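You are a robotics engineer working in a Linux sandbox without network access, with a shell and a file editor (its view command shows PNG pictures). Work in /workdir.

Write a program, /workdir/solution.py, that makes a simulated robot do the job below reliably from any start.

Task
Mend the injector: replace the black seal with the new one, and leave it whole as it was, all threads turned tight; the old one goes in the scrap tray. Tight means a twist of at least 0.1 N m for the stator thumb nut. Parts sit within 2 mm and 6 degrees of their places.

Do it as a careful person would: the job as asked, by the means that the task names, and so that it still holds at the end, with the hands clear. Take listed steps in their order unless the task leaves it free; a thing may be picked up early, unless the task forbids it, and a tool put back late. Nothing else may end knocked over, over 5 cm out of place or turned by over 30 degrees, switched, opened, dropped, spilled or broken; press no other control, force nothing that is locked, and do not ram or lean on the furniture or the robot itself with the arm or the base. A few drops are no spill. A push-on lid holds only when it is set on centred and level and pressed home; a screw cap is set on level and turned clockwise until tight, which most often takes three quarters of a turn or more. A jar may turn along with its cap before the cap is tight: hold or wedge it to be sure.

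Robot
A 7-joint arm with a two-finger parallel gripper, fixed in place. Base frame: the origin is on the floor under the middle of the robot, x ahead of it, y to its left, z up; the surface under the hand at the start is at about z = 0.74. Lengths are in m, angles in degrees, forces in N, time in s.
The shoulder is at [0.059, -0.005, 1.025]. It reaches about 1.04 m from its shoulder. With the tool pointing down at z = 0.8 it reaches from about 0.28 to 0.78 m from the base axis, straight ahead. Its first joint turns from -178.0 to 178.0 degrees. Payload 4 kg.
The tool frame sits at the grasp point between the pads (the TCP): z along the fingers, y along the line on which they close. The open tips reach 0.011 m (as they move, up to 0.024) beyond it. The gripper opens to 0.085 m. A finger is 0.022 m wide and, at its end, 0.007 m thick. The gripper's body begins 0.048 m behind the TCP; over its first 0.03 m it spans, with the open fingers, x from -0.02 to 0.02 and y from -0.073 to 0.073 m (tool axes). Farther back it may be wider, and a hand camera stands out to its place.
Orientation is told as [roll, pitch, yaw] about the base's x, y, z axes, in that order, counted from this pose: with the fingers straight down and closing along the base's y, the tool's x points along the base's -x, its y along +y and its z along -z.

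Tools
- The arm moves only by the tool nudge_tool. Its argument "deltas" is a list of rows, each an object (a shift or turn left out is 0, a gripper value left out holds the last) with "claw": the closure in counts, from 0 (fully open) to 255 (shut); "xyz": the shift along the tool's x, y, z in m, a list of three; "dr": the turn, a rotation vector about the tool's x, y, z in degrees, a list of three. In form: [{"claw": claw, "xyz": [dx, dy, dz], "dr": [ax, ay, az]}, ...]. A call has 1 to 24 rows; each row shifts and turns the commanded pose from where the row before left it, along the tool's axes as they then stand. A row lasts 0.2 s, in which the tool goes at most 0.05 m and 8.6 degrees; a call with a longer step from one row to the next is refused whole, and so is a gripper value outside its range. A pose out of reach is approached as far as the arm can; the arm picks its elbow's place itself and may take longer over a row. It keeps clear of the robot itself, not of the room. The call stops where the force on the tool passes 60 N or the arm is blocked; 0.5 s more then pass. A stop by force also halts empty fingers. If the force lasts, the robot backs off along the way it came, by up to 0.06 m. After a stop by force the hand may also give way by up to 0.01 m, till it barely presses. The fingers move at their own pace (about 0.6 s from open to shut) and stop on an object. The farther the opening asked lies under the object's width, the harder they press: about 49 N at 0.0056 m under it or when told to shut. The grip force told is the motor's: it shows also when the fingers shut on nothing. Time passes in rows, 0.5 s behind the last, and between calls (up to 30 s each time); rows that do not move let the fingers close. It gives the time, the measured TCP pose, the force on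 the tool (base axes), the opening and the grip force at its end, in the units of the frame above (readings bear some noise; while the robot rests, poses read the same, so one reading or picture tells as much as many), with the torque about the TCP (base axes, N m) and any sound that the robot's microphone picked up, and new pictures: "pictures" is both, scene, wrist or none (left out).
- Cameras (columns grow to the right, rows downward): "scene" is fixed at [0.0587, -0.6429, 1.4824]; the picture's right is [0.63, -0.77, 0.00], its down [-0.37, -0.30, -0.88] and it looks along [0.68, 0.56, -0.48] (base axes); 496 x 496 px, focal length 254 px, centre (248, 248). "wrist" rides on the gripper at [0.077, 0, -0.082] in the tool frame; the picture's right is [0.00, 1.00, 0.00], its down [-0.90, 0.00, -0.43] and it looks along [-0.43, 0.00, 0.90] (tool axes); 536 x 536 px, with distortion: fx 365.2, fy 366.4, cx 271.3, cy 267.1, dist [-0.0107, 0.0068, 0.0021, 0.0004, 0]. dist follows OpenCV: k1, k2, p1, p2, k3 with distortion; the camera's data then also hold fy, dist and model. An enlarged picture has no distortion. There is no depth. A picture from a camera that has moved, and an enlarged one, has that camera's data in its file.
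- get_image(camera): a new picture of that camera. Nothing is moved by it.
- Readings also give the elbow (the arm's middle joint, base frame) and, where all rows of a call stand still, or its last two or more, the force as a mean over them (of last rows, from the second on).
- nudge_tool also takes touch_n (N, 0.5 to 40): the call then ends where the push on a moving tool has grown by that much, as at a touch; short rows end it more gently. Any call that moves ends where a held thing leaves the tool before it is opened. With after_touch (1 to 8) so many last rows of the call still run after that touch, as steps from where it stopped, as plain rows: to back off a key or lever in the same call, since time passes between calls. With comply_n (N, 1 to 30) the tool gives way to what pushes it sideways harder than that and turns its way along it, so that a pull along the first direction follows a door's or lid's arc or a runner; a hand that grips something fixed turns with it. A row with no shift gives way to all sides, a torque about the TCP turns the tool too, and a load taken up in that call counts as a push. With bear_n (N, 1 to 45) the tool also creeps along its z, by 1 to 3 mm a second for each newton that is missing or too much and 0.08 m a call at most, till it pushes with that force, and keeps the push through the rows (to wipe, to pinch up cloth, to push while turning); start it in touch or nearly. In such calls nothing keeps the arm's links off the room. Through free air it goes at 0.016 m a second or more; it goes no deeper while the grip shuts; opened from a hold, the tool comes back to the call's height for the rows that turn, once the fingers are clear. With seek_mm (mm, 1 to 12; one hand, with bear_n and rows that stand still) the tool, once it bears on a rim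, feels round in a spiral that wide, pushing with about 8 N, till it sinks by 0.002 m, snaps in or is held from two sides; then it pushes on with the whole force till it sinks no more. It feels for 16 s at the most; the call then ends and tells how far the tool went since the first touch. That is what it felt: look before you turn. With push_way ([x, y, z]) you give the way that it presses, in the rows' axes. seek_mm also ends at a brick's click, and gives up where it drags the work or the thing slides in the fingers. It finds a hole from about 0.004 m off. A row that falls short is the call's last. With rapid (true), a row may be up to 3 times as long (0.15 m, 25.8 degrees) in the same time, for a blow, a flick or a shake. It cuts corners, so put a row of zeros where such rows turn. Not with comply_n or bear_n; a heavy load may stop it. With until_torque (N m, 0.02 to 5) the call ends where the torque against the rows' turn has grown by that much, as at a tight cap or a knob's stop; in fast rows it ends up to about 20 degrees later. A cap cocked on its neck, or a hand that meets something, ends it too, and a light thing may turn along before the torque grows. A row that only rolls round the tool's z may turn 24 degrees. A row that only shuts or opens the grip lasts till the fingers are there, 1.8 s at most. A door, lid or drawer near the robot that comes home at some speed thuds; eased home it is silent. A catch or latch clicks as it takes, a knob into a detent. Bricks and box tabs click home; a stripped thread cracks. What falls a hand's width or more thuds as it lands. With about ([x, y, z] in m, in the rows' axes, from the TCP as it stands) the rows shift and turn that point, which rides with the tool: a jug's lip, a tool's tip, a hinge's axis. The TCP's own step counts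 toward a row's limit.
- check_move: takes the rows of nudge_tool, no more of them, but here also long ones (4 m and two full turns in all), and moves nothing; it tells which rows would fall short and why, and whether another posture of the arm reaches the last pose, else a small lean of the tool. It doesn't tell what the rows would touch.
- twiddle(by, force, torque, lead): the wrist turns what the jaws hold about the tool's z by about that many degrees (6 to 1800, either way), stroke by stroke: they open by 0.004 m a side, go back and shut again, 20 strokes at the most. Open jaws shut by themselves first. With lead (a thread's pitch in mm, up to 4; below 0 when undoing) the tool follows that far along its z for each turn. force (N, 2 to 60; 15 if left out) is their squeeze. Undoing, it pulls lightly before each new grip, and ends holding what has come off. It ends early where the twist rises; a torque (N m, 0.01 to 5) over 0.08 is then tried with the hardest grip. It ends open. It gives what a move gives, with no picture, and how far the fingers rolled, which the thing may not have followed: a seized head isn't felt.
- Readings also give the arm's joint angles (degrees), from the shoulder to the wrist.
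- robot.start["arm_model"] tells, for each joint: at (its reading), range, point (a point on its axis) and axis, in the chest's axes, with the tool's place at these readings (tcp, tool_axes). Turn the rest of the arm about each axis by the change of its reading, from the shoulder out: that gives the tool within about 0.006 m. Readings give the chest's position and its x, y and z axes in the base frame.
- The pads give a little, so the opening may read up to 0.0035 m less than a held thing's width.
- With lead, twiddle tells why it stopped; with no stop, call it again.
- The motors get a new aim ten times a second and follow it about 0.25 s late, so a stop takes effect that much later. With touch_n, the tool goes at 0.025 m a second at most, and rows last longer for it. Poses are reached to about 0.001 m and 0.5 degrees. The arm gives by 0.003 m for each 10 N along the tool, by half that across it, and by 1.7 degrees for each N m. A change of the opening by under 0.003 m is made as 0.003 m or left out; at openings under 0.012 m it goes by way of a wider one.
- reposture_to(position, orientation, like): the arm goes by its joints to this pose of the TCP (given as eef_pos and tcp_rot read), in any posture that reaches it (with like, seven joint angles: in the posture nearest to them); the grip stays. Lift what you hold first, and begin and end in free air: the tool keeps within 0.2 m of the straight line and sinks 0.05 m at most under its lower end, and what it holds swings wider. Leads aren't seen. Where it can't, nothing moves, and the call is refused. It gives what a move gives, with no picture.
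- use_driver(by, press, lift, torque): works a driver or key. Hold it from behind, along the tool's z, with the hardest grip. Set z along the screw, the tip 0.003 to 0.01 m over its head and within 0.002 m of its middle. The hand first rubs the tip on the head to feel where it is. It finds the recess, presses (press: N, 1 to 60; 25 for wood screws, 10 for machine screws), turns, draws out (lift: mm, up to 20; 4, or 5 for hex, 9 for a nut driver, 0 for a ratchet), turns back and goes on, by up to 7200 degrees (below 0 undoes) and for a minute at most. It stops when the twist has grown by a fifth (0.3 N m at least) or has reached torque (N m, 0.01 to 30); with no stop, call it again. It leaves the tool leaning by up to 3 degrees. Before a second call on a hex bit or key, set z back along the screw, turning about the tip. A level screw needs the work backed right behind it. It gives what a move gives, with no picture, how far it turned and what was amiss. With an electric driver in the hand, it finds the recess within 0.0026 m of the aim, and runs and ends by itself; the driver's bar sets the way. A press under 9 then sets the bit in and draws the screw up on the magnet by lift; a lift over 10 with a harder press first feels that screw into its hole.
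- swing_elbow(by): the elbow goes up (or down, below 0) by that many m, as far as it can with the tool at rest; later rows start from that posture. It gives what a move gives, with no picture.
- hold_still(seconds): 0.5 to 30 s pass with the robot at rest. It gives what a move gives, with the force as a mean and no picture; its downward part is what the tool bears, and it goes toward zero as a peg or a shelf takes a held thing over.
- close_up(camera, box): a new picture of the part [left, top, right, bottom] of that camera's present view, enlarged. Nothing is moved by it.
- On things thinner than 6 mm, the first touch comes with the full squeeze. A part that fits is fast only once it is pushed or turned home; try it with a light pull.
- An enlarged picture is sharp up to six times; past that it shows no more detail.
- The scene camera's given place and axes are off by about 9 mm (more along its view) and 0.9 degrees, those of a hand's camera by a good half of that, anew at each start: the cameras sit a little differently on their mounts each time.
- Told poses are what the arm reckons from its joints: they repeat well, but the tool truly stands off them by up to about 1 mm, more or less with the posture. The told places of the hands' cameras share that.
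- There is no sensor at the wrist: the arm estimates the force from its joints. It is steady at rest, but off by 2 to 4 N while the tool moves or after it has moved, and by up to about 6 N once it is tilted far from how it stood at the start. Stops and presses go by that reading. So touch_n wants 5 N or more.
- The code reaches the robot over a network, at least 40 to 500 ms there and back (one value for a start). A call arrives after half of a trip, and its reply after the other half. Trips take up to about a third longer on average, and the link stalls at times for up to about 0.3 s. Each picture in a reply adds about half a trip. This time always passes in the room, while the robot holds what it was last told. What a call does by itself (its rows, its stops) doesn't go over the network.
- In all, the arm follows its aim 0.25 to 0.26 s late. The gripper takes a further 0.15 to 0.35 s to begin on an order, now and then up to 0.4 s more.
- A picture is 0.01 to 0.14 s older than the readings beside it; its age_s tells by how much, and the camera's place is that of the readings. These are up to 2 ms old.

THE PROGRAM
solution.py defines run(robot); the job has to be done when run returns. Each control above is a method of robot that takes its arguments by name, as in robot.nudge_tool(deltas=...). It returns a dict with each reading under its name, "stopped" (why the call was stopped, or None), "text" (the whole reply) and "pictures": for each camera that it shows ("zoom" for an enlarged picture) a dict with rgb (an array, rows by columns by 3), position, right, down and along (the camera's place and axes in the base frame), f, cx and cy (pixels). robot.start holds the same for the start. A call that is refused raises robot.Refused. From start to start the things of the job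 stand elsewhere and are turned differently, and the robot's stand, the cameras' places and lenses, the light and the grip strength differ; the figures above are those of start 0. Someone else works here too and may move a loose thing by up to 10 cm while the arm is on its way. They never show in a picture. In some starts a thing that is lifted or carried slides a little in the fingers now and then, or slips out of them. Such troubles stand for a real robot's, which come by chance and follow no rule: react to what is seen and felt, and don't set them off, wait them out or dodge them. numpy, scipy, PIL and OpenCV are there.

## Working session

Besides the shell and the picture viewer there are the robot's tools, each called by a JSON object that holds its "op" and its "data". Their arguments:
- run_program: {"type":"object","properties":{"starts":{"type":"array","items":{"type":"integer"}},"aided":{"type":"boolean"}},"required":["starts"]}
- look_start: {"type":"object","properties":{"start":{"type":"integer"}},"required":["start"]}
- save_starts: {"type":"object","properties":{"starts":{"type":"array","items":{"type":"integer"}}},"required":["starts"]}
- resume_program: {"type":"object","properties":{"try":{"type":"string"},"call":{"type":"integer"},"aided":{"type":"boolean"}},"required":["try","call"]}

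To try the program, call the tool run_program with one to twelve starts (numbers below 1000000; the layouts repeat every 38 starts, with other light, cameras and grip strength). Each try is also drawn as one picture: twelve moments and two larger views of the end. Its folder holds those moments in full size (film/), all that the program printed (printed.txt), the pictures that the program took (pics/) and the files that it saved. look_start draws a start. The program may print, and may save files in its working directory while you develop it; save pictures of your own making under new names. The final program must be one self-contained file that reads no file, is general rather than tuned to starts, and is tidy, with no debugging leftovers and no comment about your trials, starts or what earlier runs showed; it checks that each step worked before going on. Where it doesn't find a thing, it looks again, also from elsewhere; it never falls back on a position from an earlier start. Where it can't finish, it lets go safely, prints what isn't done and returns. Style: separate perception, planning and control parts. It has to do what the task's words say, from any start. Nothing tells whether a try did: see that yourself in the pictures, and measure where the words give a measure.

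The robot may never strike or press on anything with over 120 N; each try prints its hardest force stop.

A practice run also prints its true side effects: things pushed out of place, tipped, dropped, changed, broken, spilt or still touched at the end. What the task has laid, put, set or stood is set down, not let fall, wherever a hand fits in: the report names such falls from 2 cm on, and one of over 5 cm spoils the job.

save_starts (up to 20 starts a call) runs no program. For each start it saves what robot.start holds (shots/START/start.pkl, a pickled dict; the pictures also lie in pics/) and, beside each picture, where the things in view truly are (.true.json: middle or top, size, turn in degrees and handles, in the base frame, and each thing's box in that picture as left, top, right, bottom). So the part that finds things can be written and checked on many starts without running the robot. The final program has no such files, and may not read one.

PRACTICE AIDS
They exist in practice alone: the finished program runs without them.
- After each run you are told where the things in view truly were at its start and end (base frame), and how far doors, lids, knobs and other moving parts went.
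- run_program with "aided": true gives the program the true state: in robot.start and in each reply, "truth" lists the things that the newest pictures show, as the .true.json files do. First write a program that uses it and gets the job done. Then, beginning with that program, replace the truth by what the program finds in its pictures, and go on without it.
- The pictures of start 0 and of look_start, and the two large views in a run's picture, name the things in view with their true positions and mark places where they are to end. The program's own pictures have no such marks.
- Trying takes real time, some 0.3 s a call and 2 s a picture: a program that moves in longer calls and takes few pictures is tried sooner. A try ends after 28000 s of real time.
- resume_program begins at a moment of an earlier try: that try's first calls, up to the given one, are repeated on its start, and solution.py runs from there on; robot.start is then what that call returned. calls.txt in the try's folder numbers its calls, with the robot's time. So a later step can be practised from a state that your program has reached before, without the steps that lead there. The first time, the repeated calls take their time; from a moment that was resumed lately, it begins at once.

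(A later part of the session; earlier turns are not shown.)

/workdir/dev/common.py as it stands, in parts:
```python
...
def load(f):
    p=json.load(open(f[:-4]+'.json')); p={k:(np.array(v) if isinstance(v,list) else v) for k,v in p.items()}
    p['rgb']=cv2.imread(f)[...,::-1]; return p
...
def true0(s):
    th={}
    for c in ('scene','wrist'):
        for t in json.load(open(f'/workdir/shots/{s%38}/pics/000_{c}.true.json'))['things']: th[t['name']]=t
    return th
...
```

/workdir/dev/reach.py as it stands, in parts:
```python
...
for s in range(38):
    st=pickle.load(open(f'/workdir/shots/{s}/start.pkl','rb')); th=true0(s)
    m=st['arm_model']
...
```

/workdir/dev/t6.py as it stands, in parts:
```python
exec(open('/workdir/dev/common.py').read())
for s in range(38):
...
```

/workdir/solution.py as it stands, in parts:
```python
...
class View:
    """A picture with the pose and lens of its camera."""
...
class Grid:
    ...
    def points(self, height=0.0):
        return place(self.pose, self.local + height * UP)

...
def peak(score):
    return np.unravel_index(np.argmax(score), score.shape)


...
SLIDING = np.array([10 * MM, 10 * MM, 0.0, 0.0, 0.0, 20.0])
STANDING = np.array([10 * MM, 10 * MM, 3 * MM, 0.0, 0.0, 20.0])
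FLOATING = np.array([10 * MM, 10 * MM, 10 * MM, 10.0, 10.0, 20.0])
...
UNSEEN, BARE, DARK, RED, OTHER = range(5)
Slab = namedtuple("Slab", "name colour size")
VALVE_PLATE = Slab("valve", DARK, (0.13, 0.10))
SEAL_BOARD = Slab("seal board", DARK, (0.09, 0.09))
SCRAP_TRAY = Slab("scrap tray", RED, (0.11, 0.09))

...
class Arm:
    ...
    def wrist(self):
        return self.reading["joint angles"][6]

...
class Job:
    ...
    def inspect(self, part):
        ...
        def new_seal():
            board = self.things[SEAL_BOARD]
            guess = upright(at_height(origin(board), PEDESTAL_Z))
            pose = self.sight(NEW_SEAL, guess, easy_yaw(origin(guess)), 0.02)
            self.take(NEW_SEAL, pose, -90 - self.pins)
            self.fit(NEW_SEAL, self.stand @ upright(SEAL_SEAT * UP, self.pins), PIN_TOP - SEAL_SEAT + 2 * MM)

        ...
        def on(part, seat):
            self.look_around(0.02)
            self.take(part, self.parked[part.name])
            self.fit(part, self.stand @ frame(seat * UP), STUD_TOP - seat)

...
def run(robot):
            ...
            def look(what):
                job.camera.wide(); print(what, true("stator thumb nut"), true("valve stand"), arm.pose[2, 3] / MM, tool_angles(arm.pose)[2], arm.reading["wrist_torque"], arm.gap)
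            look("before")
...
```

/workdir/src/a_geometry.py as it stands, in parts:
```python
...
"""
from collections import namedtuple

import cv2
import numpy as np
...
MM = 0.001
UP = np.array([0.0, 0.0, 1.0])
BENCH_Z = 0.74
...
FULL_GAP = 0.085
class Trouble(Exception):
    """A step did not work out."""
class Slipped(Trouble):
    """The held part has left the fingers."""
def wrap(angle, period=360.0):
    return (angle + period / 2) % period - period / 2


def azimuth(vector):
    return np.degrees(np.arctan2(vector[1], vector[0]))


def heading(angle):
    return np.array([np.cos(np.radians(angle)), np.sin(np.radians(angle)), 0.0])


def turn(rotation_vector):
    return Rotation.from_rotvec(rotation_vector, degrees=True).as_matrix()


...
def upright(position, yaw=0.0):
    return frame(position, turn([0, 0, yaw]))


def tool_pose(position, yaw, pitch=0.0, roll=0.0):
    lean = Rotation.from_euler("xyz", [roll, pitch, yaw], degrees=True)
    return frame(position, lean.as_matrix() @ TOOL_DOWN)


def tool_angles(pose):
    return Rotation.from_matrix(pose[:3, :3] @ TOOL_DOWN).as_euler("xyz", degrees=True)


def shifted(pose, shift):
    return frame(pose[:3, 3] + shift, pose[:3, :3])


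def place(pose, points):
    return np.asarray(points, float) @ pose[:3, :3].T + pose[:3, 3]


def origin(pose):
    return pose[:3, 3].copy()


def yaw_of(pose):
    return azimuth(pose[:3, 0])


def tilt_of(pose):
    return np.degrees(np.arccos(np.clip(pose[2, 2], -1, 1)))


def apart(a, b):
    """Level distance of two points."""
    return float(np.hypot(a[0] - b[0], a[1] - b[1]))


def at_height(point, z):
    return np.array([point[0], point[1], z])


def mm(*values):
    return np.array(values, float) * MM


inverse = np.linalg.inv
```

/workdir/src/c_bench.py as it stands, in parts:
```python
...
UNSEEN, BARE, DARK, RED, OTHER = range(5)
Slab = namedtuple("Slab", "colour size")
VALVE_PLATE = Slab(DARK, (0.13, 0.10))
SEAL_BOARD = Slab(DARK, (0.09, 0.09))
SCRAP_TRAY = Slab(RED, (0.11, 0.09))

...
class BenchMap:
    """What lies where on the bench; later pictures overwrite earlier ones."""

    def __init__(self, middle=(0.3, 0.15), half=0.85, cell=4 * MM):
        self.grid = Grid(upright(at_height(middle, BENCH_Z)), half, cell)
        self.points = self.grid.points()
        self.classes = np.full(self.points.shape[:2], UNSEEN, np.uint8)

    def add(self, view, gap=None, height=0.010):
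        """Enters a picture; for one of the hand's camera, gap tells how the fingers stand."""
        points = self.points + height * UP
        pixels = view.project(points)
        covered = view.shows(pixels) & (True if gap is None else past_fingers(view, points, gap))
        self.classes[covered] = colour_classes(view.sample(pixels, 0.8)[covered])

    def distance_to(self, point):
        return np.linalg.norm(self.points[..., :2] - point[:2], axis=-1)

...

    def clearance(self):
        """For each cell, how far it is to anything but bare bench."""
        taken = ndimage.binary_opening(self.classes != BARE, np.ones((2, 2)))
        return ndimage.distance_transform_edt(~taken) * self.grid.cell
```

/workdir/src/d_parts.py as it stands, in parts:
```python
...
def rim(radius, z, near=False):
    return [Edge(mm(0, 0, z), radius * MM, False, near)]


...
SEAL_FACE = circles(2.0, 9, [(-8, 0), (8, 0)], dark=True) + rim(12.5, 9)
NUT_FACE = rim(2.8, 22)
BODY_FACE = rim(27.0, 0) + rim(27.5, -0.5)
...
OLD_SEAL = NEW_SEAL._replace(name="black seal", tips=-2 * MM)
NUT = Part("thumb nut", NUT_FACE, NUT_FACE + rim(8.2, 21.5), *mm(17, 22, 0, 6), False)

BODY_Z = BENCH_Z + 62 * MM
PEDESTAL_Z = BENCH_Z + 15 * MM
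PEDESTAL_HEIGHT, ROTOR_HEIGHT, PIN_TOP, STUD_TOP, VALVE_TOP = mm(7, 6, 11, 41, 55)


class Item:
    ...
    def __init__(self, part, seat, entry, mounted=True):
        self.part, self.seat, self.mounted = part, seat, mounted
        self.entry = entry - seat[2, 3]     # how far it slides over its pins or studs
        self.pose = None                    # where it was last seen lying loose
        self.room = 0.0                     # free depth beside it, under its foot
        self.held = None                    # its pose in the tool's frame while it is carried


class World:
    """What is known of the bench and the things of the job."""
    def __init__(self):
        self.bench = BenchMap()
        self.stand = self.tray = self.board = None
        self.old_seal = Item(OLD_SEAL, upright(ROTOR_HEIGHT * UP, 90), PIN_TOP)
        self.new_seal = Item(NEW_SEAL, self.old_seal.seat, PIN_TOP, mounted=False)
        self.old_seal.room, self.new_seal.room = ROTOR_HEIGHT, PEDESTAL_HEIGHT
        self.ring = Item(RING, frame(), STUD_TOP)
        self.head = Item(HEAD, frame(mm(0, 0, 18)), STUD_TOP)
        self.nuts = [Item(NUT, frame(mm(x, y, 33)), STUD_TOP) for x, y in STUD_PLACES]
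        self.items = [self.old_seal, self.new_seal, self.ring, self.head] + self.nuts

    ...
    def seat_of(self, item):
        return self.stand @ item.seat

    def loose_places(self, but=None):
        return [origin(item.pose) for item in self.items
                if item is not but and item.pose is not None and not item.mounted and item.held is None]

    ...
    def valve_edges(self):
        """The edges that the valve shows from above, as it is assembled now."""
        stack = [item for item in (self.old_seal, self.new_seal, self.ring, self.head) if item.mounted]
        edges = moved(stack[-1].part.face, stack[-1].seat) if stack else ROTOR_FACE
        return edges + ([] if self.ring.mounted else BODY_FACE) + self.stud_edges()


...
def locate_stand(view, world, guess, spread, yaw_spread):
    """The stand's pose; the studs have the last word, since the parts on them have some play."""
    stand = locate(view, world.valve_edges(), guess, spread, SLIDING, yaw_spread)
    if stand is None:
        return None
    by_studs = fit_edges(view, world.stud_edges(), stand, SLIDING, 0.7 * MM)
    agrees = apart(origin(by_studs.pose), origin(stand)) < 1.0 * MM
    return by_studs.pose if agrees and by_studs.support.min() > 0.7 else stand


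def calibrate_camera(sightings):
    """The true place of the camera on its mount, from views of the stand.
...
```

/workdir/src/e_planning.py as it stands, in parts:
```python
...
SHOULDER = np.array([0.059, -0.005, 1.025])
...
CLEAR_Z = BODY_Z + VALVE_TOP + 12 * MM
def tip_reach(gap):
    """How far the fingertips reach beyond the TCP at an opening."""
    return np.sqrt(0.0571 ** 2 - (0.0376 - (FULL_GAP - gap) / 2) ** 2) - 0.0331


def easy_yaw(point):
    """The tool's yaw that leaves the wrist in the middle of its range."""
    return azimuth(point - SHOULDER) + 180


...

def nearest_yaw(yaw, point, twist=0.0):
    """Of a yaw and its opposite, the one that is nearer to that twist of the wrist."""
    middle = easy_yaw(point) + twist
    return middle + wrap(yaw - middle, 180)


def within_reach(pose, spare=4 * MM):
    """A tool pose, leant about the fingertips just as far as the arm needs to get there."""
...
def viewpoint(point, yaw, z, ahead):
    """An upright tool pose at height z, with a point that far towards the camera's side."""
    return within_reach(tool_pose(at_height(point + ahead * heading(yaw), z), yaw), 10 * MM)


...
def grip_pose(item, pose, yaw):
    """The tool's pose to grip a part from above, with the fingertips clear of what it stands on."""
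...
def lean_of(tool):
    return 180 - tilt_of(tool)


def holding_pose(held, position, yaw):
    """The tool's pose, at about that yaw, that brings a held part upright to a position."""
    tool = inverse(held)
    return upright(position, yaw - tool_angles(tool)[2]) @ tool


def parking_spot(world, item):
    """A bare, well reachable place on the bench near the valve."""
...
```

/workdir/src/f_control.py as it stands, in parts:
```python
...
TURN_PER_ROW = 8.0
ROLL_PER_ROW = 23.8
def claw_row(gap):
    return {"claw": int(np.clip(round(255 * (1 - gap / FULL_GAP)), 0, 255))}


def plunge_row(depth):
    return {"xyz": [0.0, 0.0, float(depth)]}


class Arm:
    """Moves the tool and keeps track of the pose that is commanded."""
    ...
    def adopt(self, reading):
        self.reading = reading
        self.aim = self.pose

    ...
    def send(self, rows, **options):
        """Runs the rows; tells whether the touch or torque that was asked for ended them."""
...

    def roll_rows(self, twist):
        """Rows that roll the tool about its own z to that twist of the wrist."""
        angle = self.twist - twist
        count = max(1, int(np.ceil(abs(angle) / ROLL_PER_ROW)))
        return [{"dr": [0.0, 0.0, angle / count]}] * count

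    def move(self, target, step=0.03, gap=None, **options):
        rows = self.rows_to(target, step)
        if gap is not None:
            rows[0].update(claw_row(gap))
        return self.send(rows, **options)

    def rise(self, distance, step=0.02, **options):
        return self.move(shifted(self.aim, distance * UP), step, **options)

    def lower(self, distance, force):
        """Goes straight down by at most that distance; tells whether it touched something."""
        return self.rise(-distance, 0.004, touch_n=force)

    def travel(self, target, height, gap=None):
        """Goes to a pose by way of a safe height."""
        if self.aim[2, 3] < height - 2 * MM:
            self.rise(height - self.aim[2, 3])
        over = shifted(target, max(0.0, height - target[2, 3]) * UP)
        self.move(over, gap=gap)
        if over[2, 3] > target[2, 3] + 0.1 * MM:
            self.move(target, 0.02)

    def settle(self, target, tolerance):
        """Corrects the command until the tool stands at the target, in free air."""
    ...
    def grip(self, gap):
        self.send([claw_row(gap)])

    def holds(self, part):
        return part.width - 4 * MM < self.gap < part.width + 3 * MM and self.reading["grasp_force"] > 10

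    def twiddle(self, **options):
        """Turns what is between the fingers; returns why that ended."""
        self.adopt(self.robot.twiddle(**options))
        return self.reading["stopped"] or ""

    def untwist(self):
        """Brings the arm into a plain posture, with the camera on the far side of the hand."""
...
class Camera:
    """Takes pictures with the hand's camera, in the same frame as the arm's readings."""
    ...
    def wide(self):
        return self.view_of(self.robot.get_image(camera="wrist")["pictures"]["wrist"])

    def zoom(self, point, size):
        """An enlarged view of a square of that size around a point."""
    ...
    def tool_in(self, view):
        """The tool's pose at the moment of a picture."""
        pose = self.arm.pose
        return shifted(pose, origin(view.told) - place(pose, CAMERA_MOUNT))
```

```bash
cd /workdir && python3 - <<'E'
import re
def sub(f,a,b):
    s=open(f).read(); assert s.count(a)==1,(f,a,s.count(a)); open(f,'w').write(s.replace(a,b))
f='src/d_parts.py'
sub(f,'NUT_FACE = rim(2.8, 22)','NUT_FACE = rim(2.84, 22)')
sub(f,'NUT_FACE + rim(8.2, 21.5)','NUT_FACE + rim(8.5, 21) + rim(5.5, 0, True)')
sub(f,'''PEDESTAL_HEIGHT, ROTOR_HEIGHT, PIN_TOP, STUD_TOP, VALVE_TOP = mm(7, 6, 11, 41, 55)
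''','''TRAY_FLOOR_Z = BENCH_Z + 4 * MM
PEDESTAL_HEIGHT, ROTOR_HEIGHT, PIN_TOP, STUD_TOP, VALVE_TOP = mm(7, 6, 11, 41, 55)
''')
sub(f,'''        self.held = None                    # its pose in the tool's frame while it is carried
''','''        self.held = None                    # its pose in the tool's frame while it is carried
        self.undone = 0.0                   # how far a nut is turned back from tight
''')
sub(f,'''    stand = locate(view, world.valve_edges(), guess, spread, SLIDING, yaw_spread)
    if stand is None:
        return None
''','''    stand = locate(view, world.valve_edges(), guess, spread, SLIDING, yaw_spread)
    if stand is None:
        return None
''')
f='src/c_bench.py'
sub(f,'''    def clearance(self):
        """For each cell, how far it is to anything but bare bench."""
        taken = ndimage.binary_opening(self.classes != BARE, np.ones((2, 2)))
        return ndimage.distance_transform_edt(~taken) * self.grid.cell
''','''    def share(self, colour, point, inner, outer):
        """How much of a ring around a point has that colour."""
        distance = self.distance_to(point)
        return np.mean(self.classes[(distance >= inner) & (distance <= outer)] == colour)

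    def clearance(self):
        """For each cell, how far it is to anything but bare bench."""
        taken = ndimage.binary_opening(self.classes != BARE, np.ones((2, 2)))
        return ndimage.distance_transform_edt(~taken) * self.grid.cell

    def spots(self, near, within):
        """Places that cover whatever lies on the bench near a point, small and near things first."""
        taken = ndimage.binary_opening(self.classes > BARE, np.ones((2, 2)))
        labels = ndimage.label(taken)[0]
        area = np.bincount(labels.ravel())[labels] * self.grid.cell ** 2
        cost = self.distance_to(near) + 10 * area
        left = taken & (area < 0.04) & (self.distance_to(near) < within)
        while left.any():
            first = peak(-np.where(left, cost, np.inf))
            spot = self.points[left & (self.distance_to(self.points[first]) < 0.035)].mean(0)
            left &= self.distance_to(spot) > 0.036
            yield spot
''')
f='src/e_planning.py'
sub(f,'''def nearest_yaw(yaw, point, twist=0.0):
    """Of a yaw and its opposite, the one that is nearer to that twist of the wrist."""
    middle = easy_yaw(point) + twist
    return middle + wrap(yaw - middle, 180)
''','''def grip_yaw(world, item, pose):
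    """The tool's yaw that closes the fingers along a part's holes, easy here and at its seat."""
    def strain(quarter):
        return max(abs(wrap(yaw_of(p) + quarter - easy_yaw(origin(p)))) for p in (pose, world.seat_of(item)))

    return yaw_of(pose) + min((90, -90), key=strain) if item.part.keyed else easy_yaw(origin(pose))


def safe_height(world):
    """The TCP's height at which the fingers and their load pass over the valve."""
    item = world.carried
    return CLEAR_Z + max(tip_reach(0.0), 0.0 if item is None else item.held[2, 3] - item.part.foot)
''')
f='src/f_control.py'
sub(f,'''        if over[2, 3] > target[2, 3] + 0.1 * MM:
            self.move(target, 0.02)
''','''        if over[2, 3] > target[2, 3] + 0.1 * MM and self.move(target, 0.02, touch_n=12):
            raise Trouble("something is in the hand's way")
''')
sub(f,'''    def roll_rows(self, twist):
        """Rows that roll the tool about its own z to that twist of the wrist."""
        angle = self.twist - twist
        count = max(1, int(np.ceil(abs(angle) / ROLL_PER_ROW)))
        return [{"dr": [0.0, 0.0, angle / count]}] * count
''','''    def roll_rows(self, twist, about=None):
        """Rows that roll the tool to that twist of the wrist, about its z or a parallel through a point."""
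        angle = self.twist - twist
        count = max(1, int(np.ceil(abs(angle) / (ROLL_PER_ROW if about is None else TURN_PER_ROW))))
        row = {"dr": [0.0, 0.0, angle / count]}
        if about is not None:
            row["xyz"] = (about - turn(row["dr"]) @ about).tolist()
        return [row] * count
''')
sub(f,'''    def twiddle(self, **options):''','''    def rest(self):
        self.adopt(self.robot.hold_still(seconds=1))

    def twiddle(self, **options):''')
E
cat > src/g_eyes.py <<'E'


# ======================================================================================
# Control: looking
# ======================================================================================

SWEEP = [0.6 * heading(angle) for angle in (30, 65, 100, -5, -40, 135, -75)]
FACING = -80.0      # about the turn from its bearing at which a thing faces the robot
SEARCH_LEVELS = mm(0, 8, 16)


class Eyes:
    """Finds the things of the job, bringing the hand's camera to where it can see them."""

    def __init__(self, robot, arm, world):
        self.arm, self.world = arm, world
        self.camera = Camera(robot, arm)
        self.scene = View(robot.start["pictures"]["scene"])

    def map_bench(self):
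        self.world.bench.add(self.camera.wide(), self.arm.gap)

    def overlook(self, point):
        """Maps the bench around a point from high up."""
        gap = None if self.world.carried else FULL_GAP
        self.arm.travel(overlook(at_height(point, BENCH_Z), 0.44, 0.09), 1.0, gap)
        self.map_bench()

    def hover(self, point, yaw, ahead, gap=None):
        """Goes to the safe height, with a point that far towards the camera's side."""
        height = safe_height(self.world)
        self.arm.travel(viewpoint(point, yaw, height, ahead), height, gap)

    def find_slab(self, slab, hint, avoid=None):
        """The pose of a plate or tray, looked for at the hint first and then all over the bench."""
        for point in ([] if hint is None else [origin(hint)]) + SWEEP:
            self.overlook(point)
            pose = self.world.bench.find(slab, avoid=avoid)
            if pose is not None and apart(origin(pose), point) > 0.09:
                self.overlook(origin(pose))
                pose = self.world.bench.find(slab, origin(pose), avoid)
            if pose is not None:
                return pose
        raise Trouble("the %s is not to be seen" % slab.name)

    def survey(self):
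        """Finds the tray, the valve and the new seal's board."""
        world = self.world
        glimpse = BenchMap(cell=6 * MM)
        glimpse.add(self.scene)
        self.arm.untwist()
        world.tray = self.find_slab(SCRAP_TRAY, glimpse.find(SCRAP_TRAY, least=0.3))
        plate = world.bench.find(VALVE_PLATE)
        self.find_plate(glimpse.find(VALVE_PLATE, least=0.3) if plate is None else plate)
        board = world.bench.find(SEAL_BOARD, avoid=origin(world.stand))
        if board is None:
            board = self.find_slab(SEAL_BOARD, None, origin(world.stand))
        world.new_seal.pose = upright(at_height(origin(board), PEDESTAL_Z), azimuth(origin(board)) + FACING + 90)
        self.calibrate()

    def find_plate(self, hint):
        """Fixes the stand's pose roughly, by its base plate."""
        world, plate = self.world, self.find_slab(VALVE_PLATE, hint)
        before = world.stand
        if before is None:
            before = upright(BODY_Z * UP, azimuth(origin(plate)) + FACING)
        yaw = yaw_of(before) + wrap(yaw_of(plate) - yaw_of(before), 180)
        world.stand = upright(at_height(origin(plate), before[2, 3]), yaw)

    def calibrate(self):
        """Looks at the valve from four sides, which tells how the camera sits on the hand."""
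        world, stand, sightings = self.world, self.world.stand, []
        for swing in (None, 80, 0, -80):
            top = place(stand, 43 * MM * UP)
            if swing is None:
                self.arm.travel(overlook(top, 0.17), safe_height(world))
                view = self.camera.zoom(top, 0.12)
                stand = locate(view, world.valve_edges(), stand, 0.025, FLOATING, 24, mm(-8, 0, 8))
            else:
                self.arm.move(viewpoint(top, easy_yaw(top) + swing, safe_height(world) + 0.012, 0.035))
                view = self.camera.zoom(top, 0.09)
                stand = locate(view, world.valve_edges(), stand, 0.014, FLOATING, 6)
            if stand is None:
                raise Trouble("the valve is not on its plate")
            sightings.append((view, stand))
            stand = upright(place(stand, 33 * MM * UP) - 33 * MM * UP, yaw_of(stand))
        correction, stand, miss = calibrate_camera(sightings)
        if miss > 1 * MM:
            raise Trouble("the views of the valve disagree")
        self.camera.correction, world.stand = correction, stand

    def view_valve(self, yaw, ahead, size, gap=None):
        top = place(self.world.stand, 25 * MM * UP)
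        self.hover(top, yaw, ahead, gap)
        return self.camera.zoom(top, size)

    def see_valve(self, yaw, gap=None):
        """Fixes the stand's pose anew, with the tool turned as for the work to come."""
        world = self.world
        stand = locate_stand(self.view_valve(yaw, 0.055, 0.085, gap), world, world.stand, 6 * MM, 6)
        if stand is not None:
            world.stand = stand
            return
        self.find_plate(world.stand)
        for twist in (0, 70, -70):
            view = self.view_valve(easy_yaw(origin(world.stand)) + twist, 0.06, 0.13)
            stand = locate_stand(view, world, world.stand, 0.025, 24)
            if stand is not None:
                world.stand = stand
                raise Trouble("the valve had to be found again")
        raise Trouble("the valve does not look as it should")

    def sits(self, item):
        """Whether a part lies level on its seat."""
        seat = self.world.seat_of(item)
        view = self.view_valve(grip_yaw(self.world, item, seat), 0.035, 0.08)
        pose = locate(view, item.part.face, seat, 3 * MM, FLOATING, 6 * item.part.keyed)
        if pose is None:
            return False
        middle = item.part.height * UP
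        off = place(inverse(seat) @ pose, middle) - middle
        return np.hypot(*off[:2]) < 2.5 * MM and abs(off[2]) < 3.5 * MM and tilt_of(pose) < 6

    def see_loose(self, item, spread, yaw_spread):
        """Looks from where the hand stands for a part near its last place; tells whether it is there."""
        part = item.part
        view = self.camera.zoom(place(item.pose, part.height * UP), part.width + 2 * spread + 0.015)
        pose = locate(view, part.edges, item.pose, spread, STANDING, yaw_spread * part.keyed)
        if pose is None or any(apart(origin(pose), other) < 0.012 for other in self.world.loose_places(but=item)):
            return False
        if pose[2, 3] < item.pose[2, 3] - 5 * MM:
            item.room = 0.0
        item.pose = pose
        return True

    def find(self, item):
        """Finds a part that is neither mounted nor carried: where it was last, else all around."""
        world = self.world
        if apart(origin(item.pose), origin(world.seat_of(item))) < 0.03 and self.sits(item):
            item.mounted = True
            return
        self.hover(origin(item.pose), grip_yaw(world, item, item.pose), 0.04, item.part.width + 0.014)
        if self.see_loose(item, 0.035, 90):
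            return
        last = item.pose
        for aside in ([0, 0, 0], 0.13 * heading(azimuth(origin(last)) + 90), -0.13 * heading(azimuth(origin(last)))):
            self.overlook(origin(last) + aside)
            for spot in list(world.bench.spots(origin(last), 0.3))[:20]:
                if self.see_at(item, spot, yaw_of(last)):
                    self.hover(origin(item.pose), grip_yaw(world, item, item.pose), 0.04, item.part.width + 0.014)
                    if self.see_loose(item, 0.012, 9):
                        return
                    self.overlook(origin(last) + aside)
        item.pose = last
        raise Trouble("the %s is not to be seen" % item.part.name)

    def see_at(self, item, spot, yaw):
        """Looks from high up for a part that stands around a spot; tells whether it is there."""
        part = item.part
        guess = upright(at_height(spot, BENCH_Z - part.foot), yaw)
        view = self.camera.zoom(place(guess, part.height * UP), part.width + 0.1)
        pose = locate(view, part.edges, guess, 0.04, STANDING, 90 * part.keyed, SEARCH_LEVELS)
        others = self.world.loose_places(but=item) + [origin(self.world.stand)]
        if pose is None or any(apart(origin(pose), other) < 0.03 for other in others):
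            return False
        item.pose = pose
        return True

    def see_held(self, item):
        """Measures how the carried part sits in the fingers; tells whether that worked."""
        part = item.part
        view = self.camera.zoom(place(self.arm.pose @ item.held, 0.6 * part.height * UP), part.width + 0.024)
        tool = self.camera.tool_in(view)
        pose = locate(view, part.edges, tool @ item.held, 6 * MM, FLOATING, 12 * part.keyed)
        if pose is not None:
            item.held = inverse(tool) @ pose
        return pose is not None

    def ground_is(self, colour, point, radius, yaw):
        """Whether the ground around a point has that colour throughout."""
        self.hover(point, yaw, 0.06)
        self.map_bench()
        return self.world.bench.share(colour, point, 0.0, radius) > 0.97

    def lies_in_tray(self, item):
        """Whether a seal shows as a dark disc on the tray's red."""
        point, bench = origin(item.pose), self.world.bench
        self.hover(point, tool_angles(self.arm.aim)[2], 0.06)
        self.map_bench()
        return bench.share(RED, point, 0.0, 0.008) < 0.3 and bench.share(RED, point, 0.019, 0.027) > 0.6
E
cat > src/h_hands.py <<'E'


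# ======================================================================================
# Control: handling
# ======================================================================================

FINGER_ROOM = 14 * MM
NUT_GAP = 25 * MM
STROKE = 300.0
THREAD_LEAD = 0.9 * MM
THREAD_START = 5.8 * MM     # a nut's height over its seat where it meets the thread
TIGHT_TORQUE = 0.2
FEELERS = [np.zeros(3)] + [1.2 * MM * heading(angle) for angle in (0, 180, 60, 240, 120, 300)]


class Hands:
    """Takes parts off, sets them down and puts them on."""

    def __init__(self, arm, eyes, world):
        self.arm, self.eyes, self.world = arm, eyes, world

    def reach_for(self, item, pose, yaw, gap, height):
        """Brings the open fingers down around a part, by way of that height."""
        arm, target = self.arm, grip_pose(item, pose, yaw)
        over = within_reach(shifted(target, (item.part.height - item.part.tips + 4 * MM) * UP))
        arm.travel(over, height, gap)
        arm.settle(over, 0.5 * MM)
        if arm.move(target, 0.004, touch_n=9):
            if arm.pose[2, 3] > target[2, 3] + 3 * MM:
                raise Trouble("the fingers met something on their way to the " + item.part.name)
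            target = shifted(target, (arm.pose[2, 3] - target[2, 3] + 1 * MM) * UP)
        arm.settle(target, 0.5 * MM)

    def close_on(self, part):
        self.arm.grip(0.0)
        if not self.arm.holds(part):
            raise Trouble("the fingers missed the " + part.name)

    def draw_up(self, item, pose, distance):
        """Lifts the gripped part straight up from where it stands, unless it sticks."""
        arm, mounted = self.arm, item.mounted
        item.held = inverse(arm.pose) @ pose
        item.held[1, 3] = 0.0
        item.mounted, item.pose = False, pose
        start = arm.aim
        if arm.rise(distance, 0.004, touch_n=15):
            arm.move(start, 0.004, touch_n=15)
            item.mounted, item.held = mounted, None
            raise Trouble("the %s sticks" % item.part.name)
        arm.rise(max(0.0, safe_height(self.world) - arm.aim[2, 3]))
        if not arm.holds(item.part):
            raise Slipped("the %s slipped from the fingers" % item.part.name)
        self.eyes.see_held(item)

    def let_go(self, item):
        self.arm.grip(item.part.width + FINGER_ROOM)
        item.held = None
        self.arm.rise(0.015, 0.005)

    def pick_up(self, item):
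        """Takes a part that has just been found lying loose."""
        arm, gap = self.arm, item.part.width + FINGER_ROOM
        top = place(item.pose, item.part.height * UP)
        near = viewpoint(top, grip_yaw(self.world, item, item.pose), top[2] + 0.055, 0.02)
        arm.travel(near, safe_height(self.world), gap)
        if not self.eyes.see_loose(item, 6 * MM, 9):
            raise Trouble("the %s is not where it was" % item.part.name)
        self.reach_for(item, item.pose, grip_yaw(self.world, item, item.pose), gap, arm.aim[2, 3])
        self.close_on(item.part)
        self.draw_up(item, item.pose, 0.012)

    def lift_off(self, item):
        """Lifts a part off its pins or studs."""
        world, gap = self.world, item.part.width + FINGER_ROOM
        self.eyes.see_valve(grip_yaw(world, item, world.seat_of(item)), gap)
        seat = world.seat_of(item)
        self.reach_for(item, seat, grip_yaw(world, item, seat), gap, safe_height(world))
        self.close_on(item.part)
        self.draw_up(item, seat, item.entry + 4 * MM)

    def set_down(self, item, point, yaw):
        """Stands the carried part on the ground at a point."""
        arm, foot = self.arm, item.part.foot
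        for height in (0.03, 0.01):
            target = holding_pose(item.held, point - foot * UP, yaw)
            arm.travel(within_reach(shifted(target, height * UP)), arm.aim[2, 3])
            if height > 0.01:
                self.eyes.see_held(item)
        for force in (6, 12):
            touched = arm.lower(arm.aim[2, 3] - target[2, 3] + 0.012, force)
            if arm.pose[2, 3] < target[2, 3] + 5 * MM:
                break
        if not touched or arm.pose[2, 3] > target[2, 3] + 9 * MM:
            raise Trouble("the %s found no footing" % item.part.name)
        pose = arm.pose @ item.held
        item.pose, item.room = upright(at_height(origin(pose), point[2] - foot), yaw_of(pose)), 0.0
        self.let_go(item)

    def park(self, item):
        """Sets the carried part down on a free place of the bench."""
        # A nut is set down askew of how it will be taken, so that it meets its thread differently each time.
        twist = self.arm.twist if item.part.keyed else 45.0
        for _ in range(5):
            spot = parking_spot(self.world, item)
            if self.eyes.ground_is(BARE, spot, 0.05, easy_yaw(spot) + twist):
                return self.set_down(item, spot, easy_yaw(spot) + twist)
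        raise Trouble("no free place on the bench")

    def lay_in_tray(self, item):
        world = self.world
        if not self.eyes.ground_is(RED, origin(world.tray), 0.03, easy_yaw(origin(world.tray))):
            world.tray = self.eyes.find_slab(SCRAP_TRAY, world.tray)
            raise Trouble("the tray had to be found again")
        self.set_down(item, at_height(origin(world.tray), TRAY_FLOOR_Z), easy_yaw(origin(world.tray)))

    def fitting_pose(self, item):
        """The tool's pose that has the carried part on its seat."""
        seat = self.world.seat_of(item)
        if item.part.keyed:
            return seat @ inverse(item.held)
        return holding_pose(item.held, origin(seat) + THREAD_START * UP, easy_yaw(origin(seat)) + 0.55 * STROKE)

    def insert(self, item):
        """Lowers the carried part over its pins or studs; tells whether it went all the way."""
        arm, keyed = self.arm, item.part.keyed
        self.eyes.see_valve(tool_angles(self.fitting_pose(item))[2])
        over = item.entry + 3 * MM - (0.0 if keyed else THREAD_START)
        for offset in FEELERS:
            arm.travel(within_reach(shifted(self.fitting_pose(item), (over + 3 * MM) * UP)), arm.aim[2, 3])
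            if not self.eyes.see_held(item) or lean_of(item.held) > (12 if keyed else 4):
                return False
            target = shifted(self.fitting_pose(item), offset)
            arm.settle(within_reach(shifted(target, over * UP)), 0.25 * MM)
            for force in (9, 15) if keyed else (6,):
                arm.lower(arm.aim[2, 3] - target[2, 3] + 6 * MM, force)
                if arm.pose[2, 3] < target[2, 3] + (2.5 if keyed else 1.4) * MM:
                    return True
            arm.rise(target[2, 3] + over + 3 * MM - arm.aim[2, 3], 0.005)
        return False

    def press_home(self, item):
        """Pushes an inserted part onto its seat and lets go."""
        self.arm.lower(0.016, 20)
        item.pose = self.world.seat_of(item)
        self.let_go(item)

    def reach_for_nut(self, nut):
        seat = self.world.seat_of(nut)
        self.reach_for(nut, seat, easy_yaw(origin(seat)), NUT_GAP, safe_height(self.world))

    def regrip_nut(self, twist):
        """Opens the fingers, rolls the wrist to that twist and grips the nut again."""
        self.arm.send([claw_row(NUT_GAP)] + self.arm.roll_rows(twist) + [claw_row(0.0)])
        if not self.arm.holds(NUT):
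            raise Trouble("the fingers missed the thumb nut")

    def height_change(self, rows):
        before = self.arm.pose[2, 3]
        self.arm.send(rows)
        return self.arm.pose[2, 3] - before

    def unscrew(self, nut):
        """Undoes a nut, pulling lightly, until it follows the hand up and down; then lifts it."""
        arm, seat = self.arm, self.world.seat_of(nut)
        self.eyes.see_valve(easy_yaw(origin(seat)), NUT_GAP)
        self.reach_for_nut(nut)
        for _ in range(14):
            self.regrip_nut(-STROKE / 2)
            nut.undone += STROKE
            up = self.height_change([plunge_row(-4 * MM)] + arm.roll_rows(STROKE / 2))
            down = self.height_change([plunge_row(4 * MM - THREAD_LEAD * STROKE / 360)])
            if up - down > 4.3 * MM:
                pose = upright(origin(self.world.seat_of(nut)) + THREAD_START * UP, tool_angles(arm.pose)[2])
                return self.draw_up(nut, pose, 0.01)
        raise Trouble("the thumb nut does not come off")

    def start_thread(self, nut):
        """Turns an inserted nut by nearly a turn; tells whether the thread then holds it."""
        arm, axis = self.arm, origin(nut.held)
        nut.mounted, held, nut.held = True, nut.held, None
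        arm.send([plunge_row(3 * MM)])
        jammed = arm.send(arm.roll_rows(-0.55 * STROKE, axis), until_torque=0.3)
        if self.height_change([plunge_row(-7 * MM)]) > 2 * MM:
            nut.mounted, nut.held = False, held
            return False
        arm.send([plunge_row(4 * MM), claw_row(NUT_GAP)])
        nut.undone -= 0.0 if jammed else STROKE
        return True

    def screw_home(self, nut):
        """Runs down the nut that is between the fingers, and turns it tight."""
        arm, seat = self.arm, self.world.seat_of(nut)
        target = grip_pose(nut, seat, tool_angles(arm.aim)[2])
        arm.move(target, 0.004, touch_n=9)
        arm.settle(target, 0.5 * MM)
        while nut.undone > 1.5 * STROKE:
            self.regrip_nut(STROKE / 2)
            if arm.send(arm.roll_rows(-STROKE / 2), until_torque=0.3):
                break
            nut.undone -= STROKE
        arm.send([claw_row(NUT_GAP)] + arm.roll_rows(60))
        for _ in range(3):
            stopped = arm.twiddle(by=1080, torque=TIGHT_TORQUE, lead=THREAD_LEAD / MM)
            nut.undone -= arm.reading["fingers rolled"]
            if stopped:
                break
        arm.rise(0.015, 0.005)
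        if "rose to the torque" not in stopped:
            raise Trouble("the thumb nut does not get tight")
        return nut.undone < 2 * STROKE

    def recover(self):
        """Backs out after a step has failed, and notes a part that has left the fingers."""
        arm, item = self.arm, self.world.carried
        arm.rest()
        if item is not None and not arm.holds(item.part):
            pose = arm.pose @ item.held
            item.pose = upright(at_height(origin(pose), BENCH_Z - item.part.foot), yaw_of(pose))
            item.held, item.room = None, 0.0
        if self.world.carried is None and arm.reading["grasp_force"] > 2:
            arm.grip(arm.gap + 0.01)
        arm.rise(max(0.0, safe_height(self.world) - arm.aim[2, 3]), 0.01, touch_n=15)
E
cat > src/i_job.py <<'E'


# ======================================================================================
# The job
# ======================================================================================

ATTEMPTS = 5


class Job:
    """The steps of the repair. Each can be begun again from wherever it broke off."""

    def __init__(self, robot):
        self.robot, self.world, self.arm = robot, World(), Arm(robot)
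        self.eyes = Eyes(robot, self.arm, self.world)
        self.hands = Hands(self.arm, self.eyes, self.world)

    def steps(self):
        world = self.world
        outer = world.nuts + [world.head, world.ring]
        return ([("find the valve, the tray and the new seal", self.eyes.survey)]
                + [("take off the " + item.part.name, partial(self.take_off, item)) for item in outer]
                + [("lay the black seal in the scrap tray", partial(self.scrap, world.old_seal))]
                + [("put on the " + item.part.name, partial(self.put_on, item))
                   for item in (world.new_seal, world.ring, world.head)]
                + [("screw on a thumb nut", partial(self.screw_on, nut)) for nut in world.nuts]
                + [("try the first thumb nut again", partial(self.screw_on, world.nuts[0]))])

    def take(self, item):
        """Gets a part into the fingers, from its seat or from where it lies."""
        if item.held is None and not item.mounted:
            self.eyes.find(item)
        if item.mounted:
            (self.hands.lift_off if item.part.keyed else self.hands.unscrew)(item)
        elif item.held is None:
            self.hands.pick_up(item)

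    def take_off(self, item):
        self.take(item)
        self.hands.park(item)

    def scrap(self, item):
        self.take(item)
        self.hands.lay_in_tray(item)
        if not self.eyes.lies_in_tray(item):
            raise Trouble("the black seal is not in the tray")

    def start_over(self, item, reason):
        """Sets the carried part down, so that the next attempt takes it afresh."""
        self.hands.recover()
        if item.held is not None:
            self.hands.park(item)
        raise Trouble("the %s %s" % (item.part.name, reason))

    def put_on(self, item):
        self.take(item)
        if not self.hands.insert(item):
            self.start_over(item, "did not go on")
        self.hands.press_home(item)
        if not self.eyes.sits(item):
            raise Trouble("the %s does not sit right" % item.part.name)
        item.mounted = True

    def screw_on(self, nut):
        hands = self.hands
        if nut.mounted:
            self.eyes.see_valve(easy_yaw(origin(self.world.seat_of(nut))), NUT_GAP)
            hands.reach_for_nut(nut)
        else:
            self.take(nut)
            if not (hands.insert(nut) and hands.start_thread(nut)):
                self.start_over(nut, "did not catch its thread")
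        if not hands.screw_home(nut):
            nut.undone = max(0.0, nut.undone - STROKE)
            self.take(nut)
            self.start_over(nut, "jammed before it was home")
        nut.undone = 0.0

    def attempt(self, step):
        """Runs a step, backing out and beginning it again when it fails; tells whether it worked."""
        for count in range(ATTEMPTS):
            try:
                if count:
                    self.hands.recover()
                step()
                return True
            except (Trouble, self.robot.Refused) as trouble:
                print("Trouble:", trouble)
        return False

    def clear_hand(self):
        """Sets down whatever is carried, and draws the hand back from the work."""
        self.hands.recover()
        if self.world.carried is not None:
            self.hands.park(self.world.carried)
        yaw = easy_yaw(origin(self.arm.pose))
        self.arm.travel(tool_pose(at_height(SHOULDER - 0.45 * heading(yaw), 1.05), yaw), 1.0)

    def run(self):
        left = self.steps()
        while left and self.attempt(left[0][1]):
            left.pop(0)
        self.attempt(self.clear_hand)
        print("Not done: " + "; ".join(name for name, _ in left) if left else "The injector is mended.")


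def run(robot):
    Job(robot).run()
E
python3 - <<'E'
def sub(f,a,b):
    s=open(f).read(); assert s.count(a)==1,(f,a,s.count(a)); open(f,'w').write(s.replace(a,b))
sub('/workdir/src/a_geometry.py','from collections import namedtuple\n','from collections import namedtuple\nfrom functools import partial\n')
f='/workdir/src/c_bench.py'
sub(f,'''Slab = namedtuple("Slab", "colour size")
VALVE_PLATE = Slab(DARK, (0.13, 0.10))
SEAL_BOARD = Slab(DARK, (0.09, 0.09))
SCRAP_TRAY = Slab(RED, (0.11, 0.09))''','''Slab = namedtuple("Slab", "name colour size")
VALVE_PLATE = Slab("valve's plate", DARK, (0.13, 0.10))
SEAL_BOARD = Slab("new seal's board", DARK, (0.09, 0.09))
SCRAP_TRAY = Slab("scrap tray", RED, (0.11, 0.09))''')
sub('/workdir/src/d_parts.py','self.stand = self.tray = self.board = None','self.stand = self.tray = None')
E
cat > src/z_dev.py <<'E'


import builtins, inspect, json, pickle, time, traceback
np.set_printoptions(precision=2, suppress=True, linewidth=200)
TRUTH = []
LOG = open("log.txt", "w", buffering=1)
CALLS = open("trace.jsonl", "w", buffering=1)
NOTES = open("notes.pkl", "wb")
COUNT = {"calls": 0, "pics": 2, "t": 0, "t0": time.time()}
LIMIT, RESUME, LAST = 99, None, {}

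def log(*a):
    a = [round(float(x), 2) if isinstance(x, (float, np.floating)) and abs(x) > 0.1 else round(float(x), 4) if isinstance(x, (float, np.floating)) else x for x in a]
    builtins.print("c%d p%d t%.0f r%.0f" % (COUNT["calls"], COUNT["pics"] - 1, COUNT["t"], time.time() - COUNT["t0"]), *a, file=LOG)

def print(*a):
    log("PRINT", *a); builtins.print(*[str(x)[:110] for x in a])

def _keep(name):
    inner = globals()[name]
    def call(*a, **k):
        LAST[name] = inner(*a, **k)
        return LAST[name]
    globals()[name] = call
_keep("search_edges"); _keep("fit_edges"); _keep("calibrate_camera")
_locate = locate
def locate(view, edges, guess, spread, *a, **k):
    pose = _locate(view, edges, guess, spread, *a, **k)
    fit, score = LAST["fit_edges"], LAST["search_edges"][1]
    by = [f.function for f in inspect.stack()[1:4]]
    pickle.dump(dict(pic=COUNT["pics"] - 1, cam=view.pose, edges=[tuple(e) for e in edges], guess=guess, spread=spread, score=score, pose=fit.pose, ok=pose is not None, support=fit.support, by=by, truth=list(TRUTH)), NOTES); NOTES.flush()
    d = inverse(guess) @ fit.pose
    log("     ", by[0], by[1], "ok" if pose is not None else "NONE", score, fit.support, "d", origin(d) / MM, "yaw %.1f tilt %.1f" % (yaw_of(d), tilt_of(d)))
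    return pose

def _watch(cls, name):
    inner = getattr(cls, name)
    def call(self, *a, **k):
        what = [x.part.name for x in a if isinstance(x, Item)]
        try:
            out = inner(self, *a, **k)
        except Exception as e:
            log("  ", name, what, "RAISED", repr(e)[:150]); raise
        extra = []
        for x in a:
            if isinstance(x, Item):
                if x.held is not None: extra += ["held", origin(x.held) / MM, "lean %.1f" % lean_of(x.held)]
                if name == "insert" and x.held is not None: extra += ["miss", (origin(self.arm.pose) - origin(self.fitting_pose(x))) / MM]
                if name in ("screw_home", "unscrew"): extra += ["undone", x.undone]
                if name in ("find", "set_down") and x.pose is not None: extra += [origin(x.pose) / MM]
        if name in ("see_valve", "calibrate"): extra += [origin(self.world.stand) / MM, yaw_of(self.world.stand)]
        if name == "calibrate": extra += [origin(self.camera.correction) / MM, LAST["calibrate_camera"][2] / MM]
        if name == "find_slab": out_ = origin(out); extra += [a[0].name, out_ / MM]
        log("  ", name, *what, "" if out is None or name == "find_slab" else out / MM if name == "height_change" else out, *extra)
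        return out
    setattr(cls, name, call)
for _n in "find_slab calibrate see_valve sits find see_held ground_is lies_in_tray".split(): _watch(Eyes, _n)
for _n in "pick_up lift_off set_down insert press_home height_change unscrew start_thread screw_home recover".split(): _watch(Hands, _n)

class Proxy:
    def __init__(self, robot):
        self._r = robot; self.start = robot.start; self.Refused = robot.Refused
    def __getattr__(self, name):
        def call(**kw):
            rep = getattr(self._r, name)(**kw)
            COUNT["calls"] += 1; COUNT["pics"] += len(rep.get("pictures") or {}); COUNT["t"] = rep.get("t", COUNT["t"])
            if rep.get("pictures") and "truth" in rep: TRUTH[:] = rep["truth"]
            rows = kw.pop("deltas", None)
            rec = {k: v for k, v in rep.items() if k not in ("pictures", "text", "chest position", "chest axes", "elbow") and (k != "truth" or rep.get("pictures"))}
            rec.update(n=COUNT["calls"], call=name, kw=kw, rows=rows and [len(rows), rows[0]], pic=COUNT["pics"] - 1 if rep.get("pictures") else None,
                       by=[f.function for f in inspect.stack()[1:9] if f.function != "call"], real=round(time.time() - COUNT["t0"], 1))
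            CALLS.write(json.dumps(rec, default=lambda o: np.asarray(o).tolist()) + "\n")
            return rep
        return call

def run(robot):
    proxy, first = Proxy(robot), 0
    if RESUME:
        st = pickle.load(open("/workdir/runs/%s/state%d.pkl" % RESUME, "rb")); first = RESUME[1]
        proxy.start = st["start"]
    job = Job(proxy)
    w, cam = job.world, job.eyes.camera
    if RESUME:
        for item, d in zip(w.items, st["items"]): vars(item).update(d)
        w.stand, w.tray, w.bench.classes = st["world"]
        cam.correction, cam.offsets, job.arm.aim, job.arm.reading = st["rest"]
    steps = list(enumerate(job.steps()))
    def logged(k, name, step):
        def go():
            if ("seen", k) not in LAST:
                LAST["seen", k] = 1
                pickle.dump(dict(calls=COUNT["calls"], start={a: b for a, b in proxy.start.items()}, items=[{a: b for a, b in vars(i).items() if a != "part"} for i in w.items],
                                 world=(w.stand, w.tray, w.bench.classes), rest=(cam.correction, cam.offsets, job.arm.aim, job.arm.reading)), open("state%d.pkl" % k, "wb"))
            log("=== step", k, name)
            step()
        return name, go
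    job.steps = lambda: [logged(k, *s) for k, s in steps[first:LIMIT]]
    try:
        job.run()
    except Exception:
        log(traceback.format_exc()); builtins.print(traceback.format_exc()[-300:])
E
./build.sh "" && python3 -m pyflakes solution.py 2>&1 | head; cat > dev/t7.py <<'E'
exec(open('/workdir/dev/common.py').read())
import time
for s in range(38):
    st=pickle.load(open(f'/workdir/shots/{s}/start.pkl','rb')); th=true0(s); t0=time.time()
    g=BenchMap(cell=6*MM); g.add(View(st['pictures']['scene']))
    o=[]
    for slab,n in ((SCRAP_TRAY,'scrap'),(VALVE_PLATE,'valve stand')):
        p=g.find(slab,least=0.3); t=th[n]; c=t.get('centre',t.get('top'))
        o.append(None if p is None else round(apart(origin(p),c)/MM))
    print(s,o,end='; ')
print(time.time()-t0)
E
python3 dev/t7.py
```

```text
python3.13: No module named pyflakes
0 [20, 11]; 1 [5, 10]; 2 [28, 5]; 3 [13, 12]; 4 [7, 4]; 5 [14, 14]; 6 [22, 18]; 7 [20, 23]; 8 [13, 13]; 9 [38, 749]; 10 [10, 12]; 11 [12, 16]; 12 [24, 13]; 13 [8, 6]; 14 [9, 8]; 15 [17, 18]; 16 [10, 11]; 17 [5, 10]; 18 [8, 9]; 19 [21, 26]; 20 [28, 26]; 21 [12, 534]; 22 [19, 19]; 23 [15, 360]; 24 [12, 14]; 25 [12, 15]; 26 [8, 7]; 27 [10, 32]; 28 [15, 9]; 29 [9, 690]; 30 [9, 12]; 31 [15, 18]; 32 [6, 5]; 33 [17, 11]; 34 [20, 241]; 35 [25, 29]; 36 [20, 13]; 37 [10, 8]; 2.72778582572937
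```

{"op": "run_program", "data": {"starts": [63,48,60,47], "aided": true}}

```text
start 63: the program ran to its end; ended at 1115 s after 706 calls; force stops 0; side effects: none; picture: runs/013_start63/film.png
truly, at the start (base frame, m): valve stand middle [0.663, 0.354, 0.791], turned 12.0 degrees; new seal middle [0.337, 0.519, 0.759], turned -34.0 degrees; stator ring middle [0.663, 0.354, 0.811], turned 12.0 degrees; stator head middle [0.663, 0.354, 0.827], turned 12.0 degrees; scrap top [0.516, 0.433, 0.744], turned -107.0 degrees
truly, at the end (base frame, m): valve stand middle [0.663, 0.354, 0.791], turned 12.0 degrees; stator ring middle [0.664, 0.354, 0.811], turned 12.0 degrees; stator head middle [0.664, 0.354, 0.827], turned 13.0 degrees; stator thumb nut middle [0.666, 0.21, 0.748], turned 154.0 degrees; black seal middle [0.524, 0.435, 0.748], turned 43.0 degrees; scrap top [0.517, 0.434, 0.744], turned -107.0 degrees; scrap tray middle [0.517, 0.434, 0.754], turned -107.0 degrees
Trouble: the thumb nut found no footing
Trouble: the thumb nut is not to be seen
Trouble: the thumb nut is not to be seen
Trouble: the thumb nut is not to be seen
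Trouble: the thumb nut is not to be seen
Trouble: the thumb nut is not to be seen
Not done: screw on a thumb nut; try the first thumb nut again

start 48: the program ran to its end; ended at 1056 s after 405 calls; force stops 0; side effects: none; picture: runs/013_start48/film.png
truly, at the start (base frame, m): valve stand middle [0.582, 0.381, 0.791], turned -28.0 degrees; new seal middle [0.306, 0.71, 0.759], turned -66.0 degrees; stator ring middle [0.582, 0.381, 0.811], turned -28.0 degrees; stator head middle [0.582, 0.381, 0.827], turned -28.0 degrees; stator thumb nut middle [0.563, 0.391, 0.846], turned -28.0 degrees; stator thumb nut middle [0.6, 0.371, 0.846], turned -28.0 degrees; scrap top [0.454, 0.576, 0.744], turned 151.0 degrees
truly, at the end (base frame, m): valve stand middle [0.582, 0.381, 0.791], turned -28.0 degrees; stator ring middle [0.582, 0.381, 0.811], turned -26.0 degrees; stator head middle [0.582, 0.381, 0.827], turned -29.0 degrees; stator thumb nut middle [0.563, 0.391, 0.846], turned -135.0 degrees; stator thumb nut middle [0.6, 0.371, 0.846], turned -131.0 degrees; black seal middle [0.456, 0.582, 0.748], turned 56.0 degrees; scrap top [0.455, 0.577, 0.744], turned 151.0 degrees; scrap tray middle [0.455, 0.577, 0.754], turned 151.0 degrees
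Trouble: the stator ring is not where it was
Trouble: a part slipped from the fingers
Trouble: the thumb nut is not where it was
The injector is mended.

start 60: the program ran to its end; ended at 916 s after 417 calls; force stops 0; side effects: none; picture: runs/013_start60/film.png
truly, at the start (base frame, m): valve stand middle [0.601, 0.386, 0.791], turned -40.0 degrees; new seal middle [0.365, 0.628, 0.759], turned -20.0 degrees; stator ring middle [0.601, 0.386, 0.811], turned -40.0 degrees; stator head middle [0.601, 0.386, 0.827], turned -40.0 degrees; stator thumb nut middle [0.585, 0.399, 0.846], turned -40.0 degrees; stator thumb nut middle [0.617, 0.372, 0.846], turned -40.0 degrees; scrap top [0.527, 0.54, 0.744], turned 137.0 degrees; seal board middle [0.365, 0.628, 0.747], turned -20.0 degrees; scrap tray middle [0.527, 0.54, 0.754], turned 137.0 degrees
truly, at the end (base frame, m): valve stand middle [0.601, 0.386, 0.791], turned -40.0 degrees; stator ring middle [0.602, 0.385, 0.811], turned -39.0 degrees; stator head middle [0.601, 0.385, 0.827], turned -38.0 degrees; stator thumb nut middle [0.585, 0.399, 0.846], turned -151.0 degrees; stator thumb nut middle [0.617, 0.372, 0.846], turned -154.0 degrees; black seal middle [0.522, 0.538, 0.748], turned 50.0 degrees; scrap top [0.528, 0.54, 0.744], turned 137.0 degrees; scrap tray middle [0.528, 0.54, 0.754], turned 137.0 degrees
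The injector is mended.

start 47: the program ran to its end; ended at 1025 s after 454 calls; force stops 0; side effects: none; picture: runs/013_start47/film.png
truly, at the start (base frame, m): valve stand middle [0.649, 0.239, 0.791], turned -84.0 degrees; stator ring middle [0.649, 0.239, 0.811], turned -84.0 degrees; stator head middle [0.649, 0.239, 0.827], turned -84.0 degrees; stator thumb nut middle [0.647, 0.26, 0.846], turned -84.0 degrees; stator thumb nut middle [0.652, 0.218, 0.846], turned -84.0 degrees; scrap top [0.539, 0.454, 0.744], turned -128.0 degrees; scrap tray middle [0.539, 0.454, 0.754], turned -128.0 degrees
truly, at the end (base frame, m): valve stand middle [0.649, 0.239, 0.791], turned -84.0 degrees; stator head middle [0.65, 0.239, 0.827], turned -84.0 degrees; stator thumb nut middle [0.647, 0.26, 0.845], turned 55.0 degrees; stator thumb nut middle [0.652, 0.218, 0.846], turned -136.0 degrees; scrap top [0.539, 0.455, 0.744], turned -128.0 degrees; scrap tray middle [0.539, 0.455, 0.754], turned -128.0 degrees
Trouble: the thumb nut sticks
Trouble: a part slipped from the fingers
Trouble: the thumb nut is not where it was
The injector is mended.
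```

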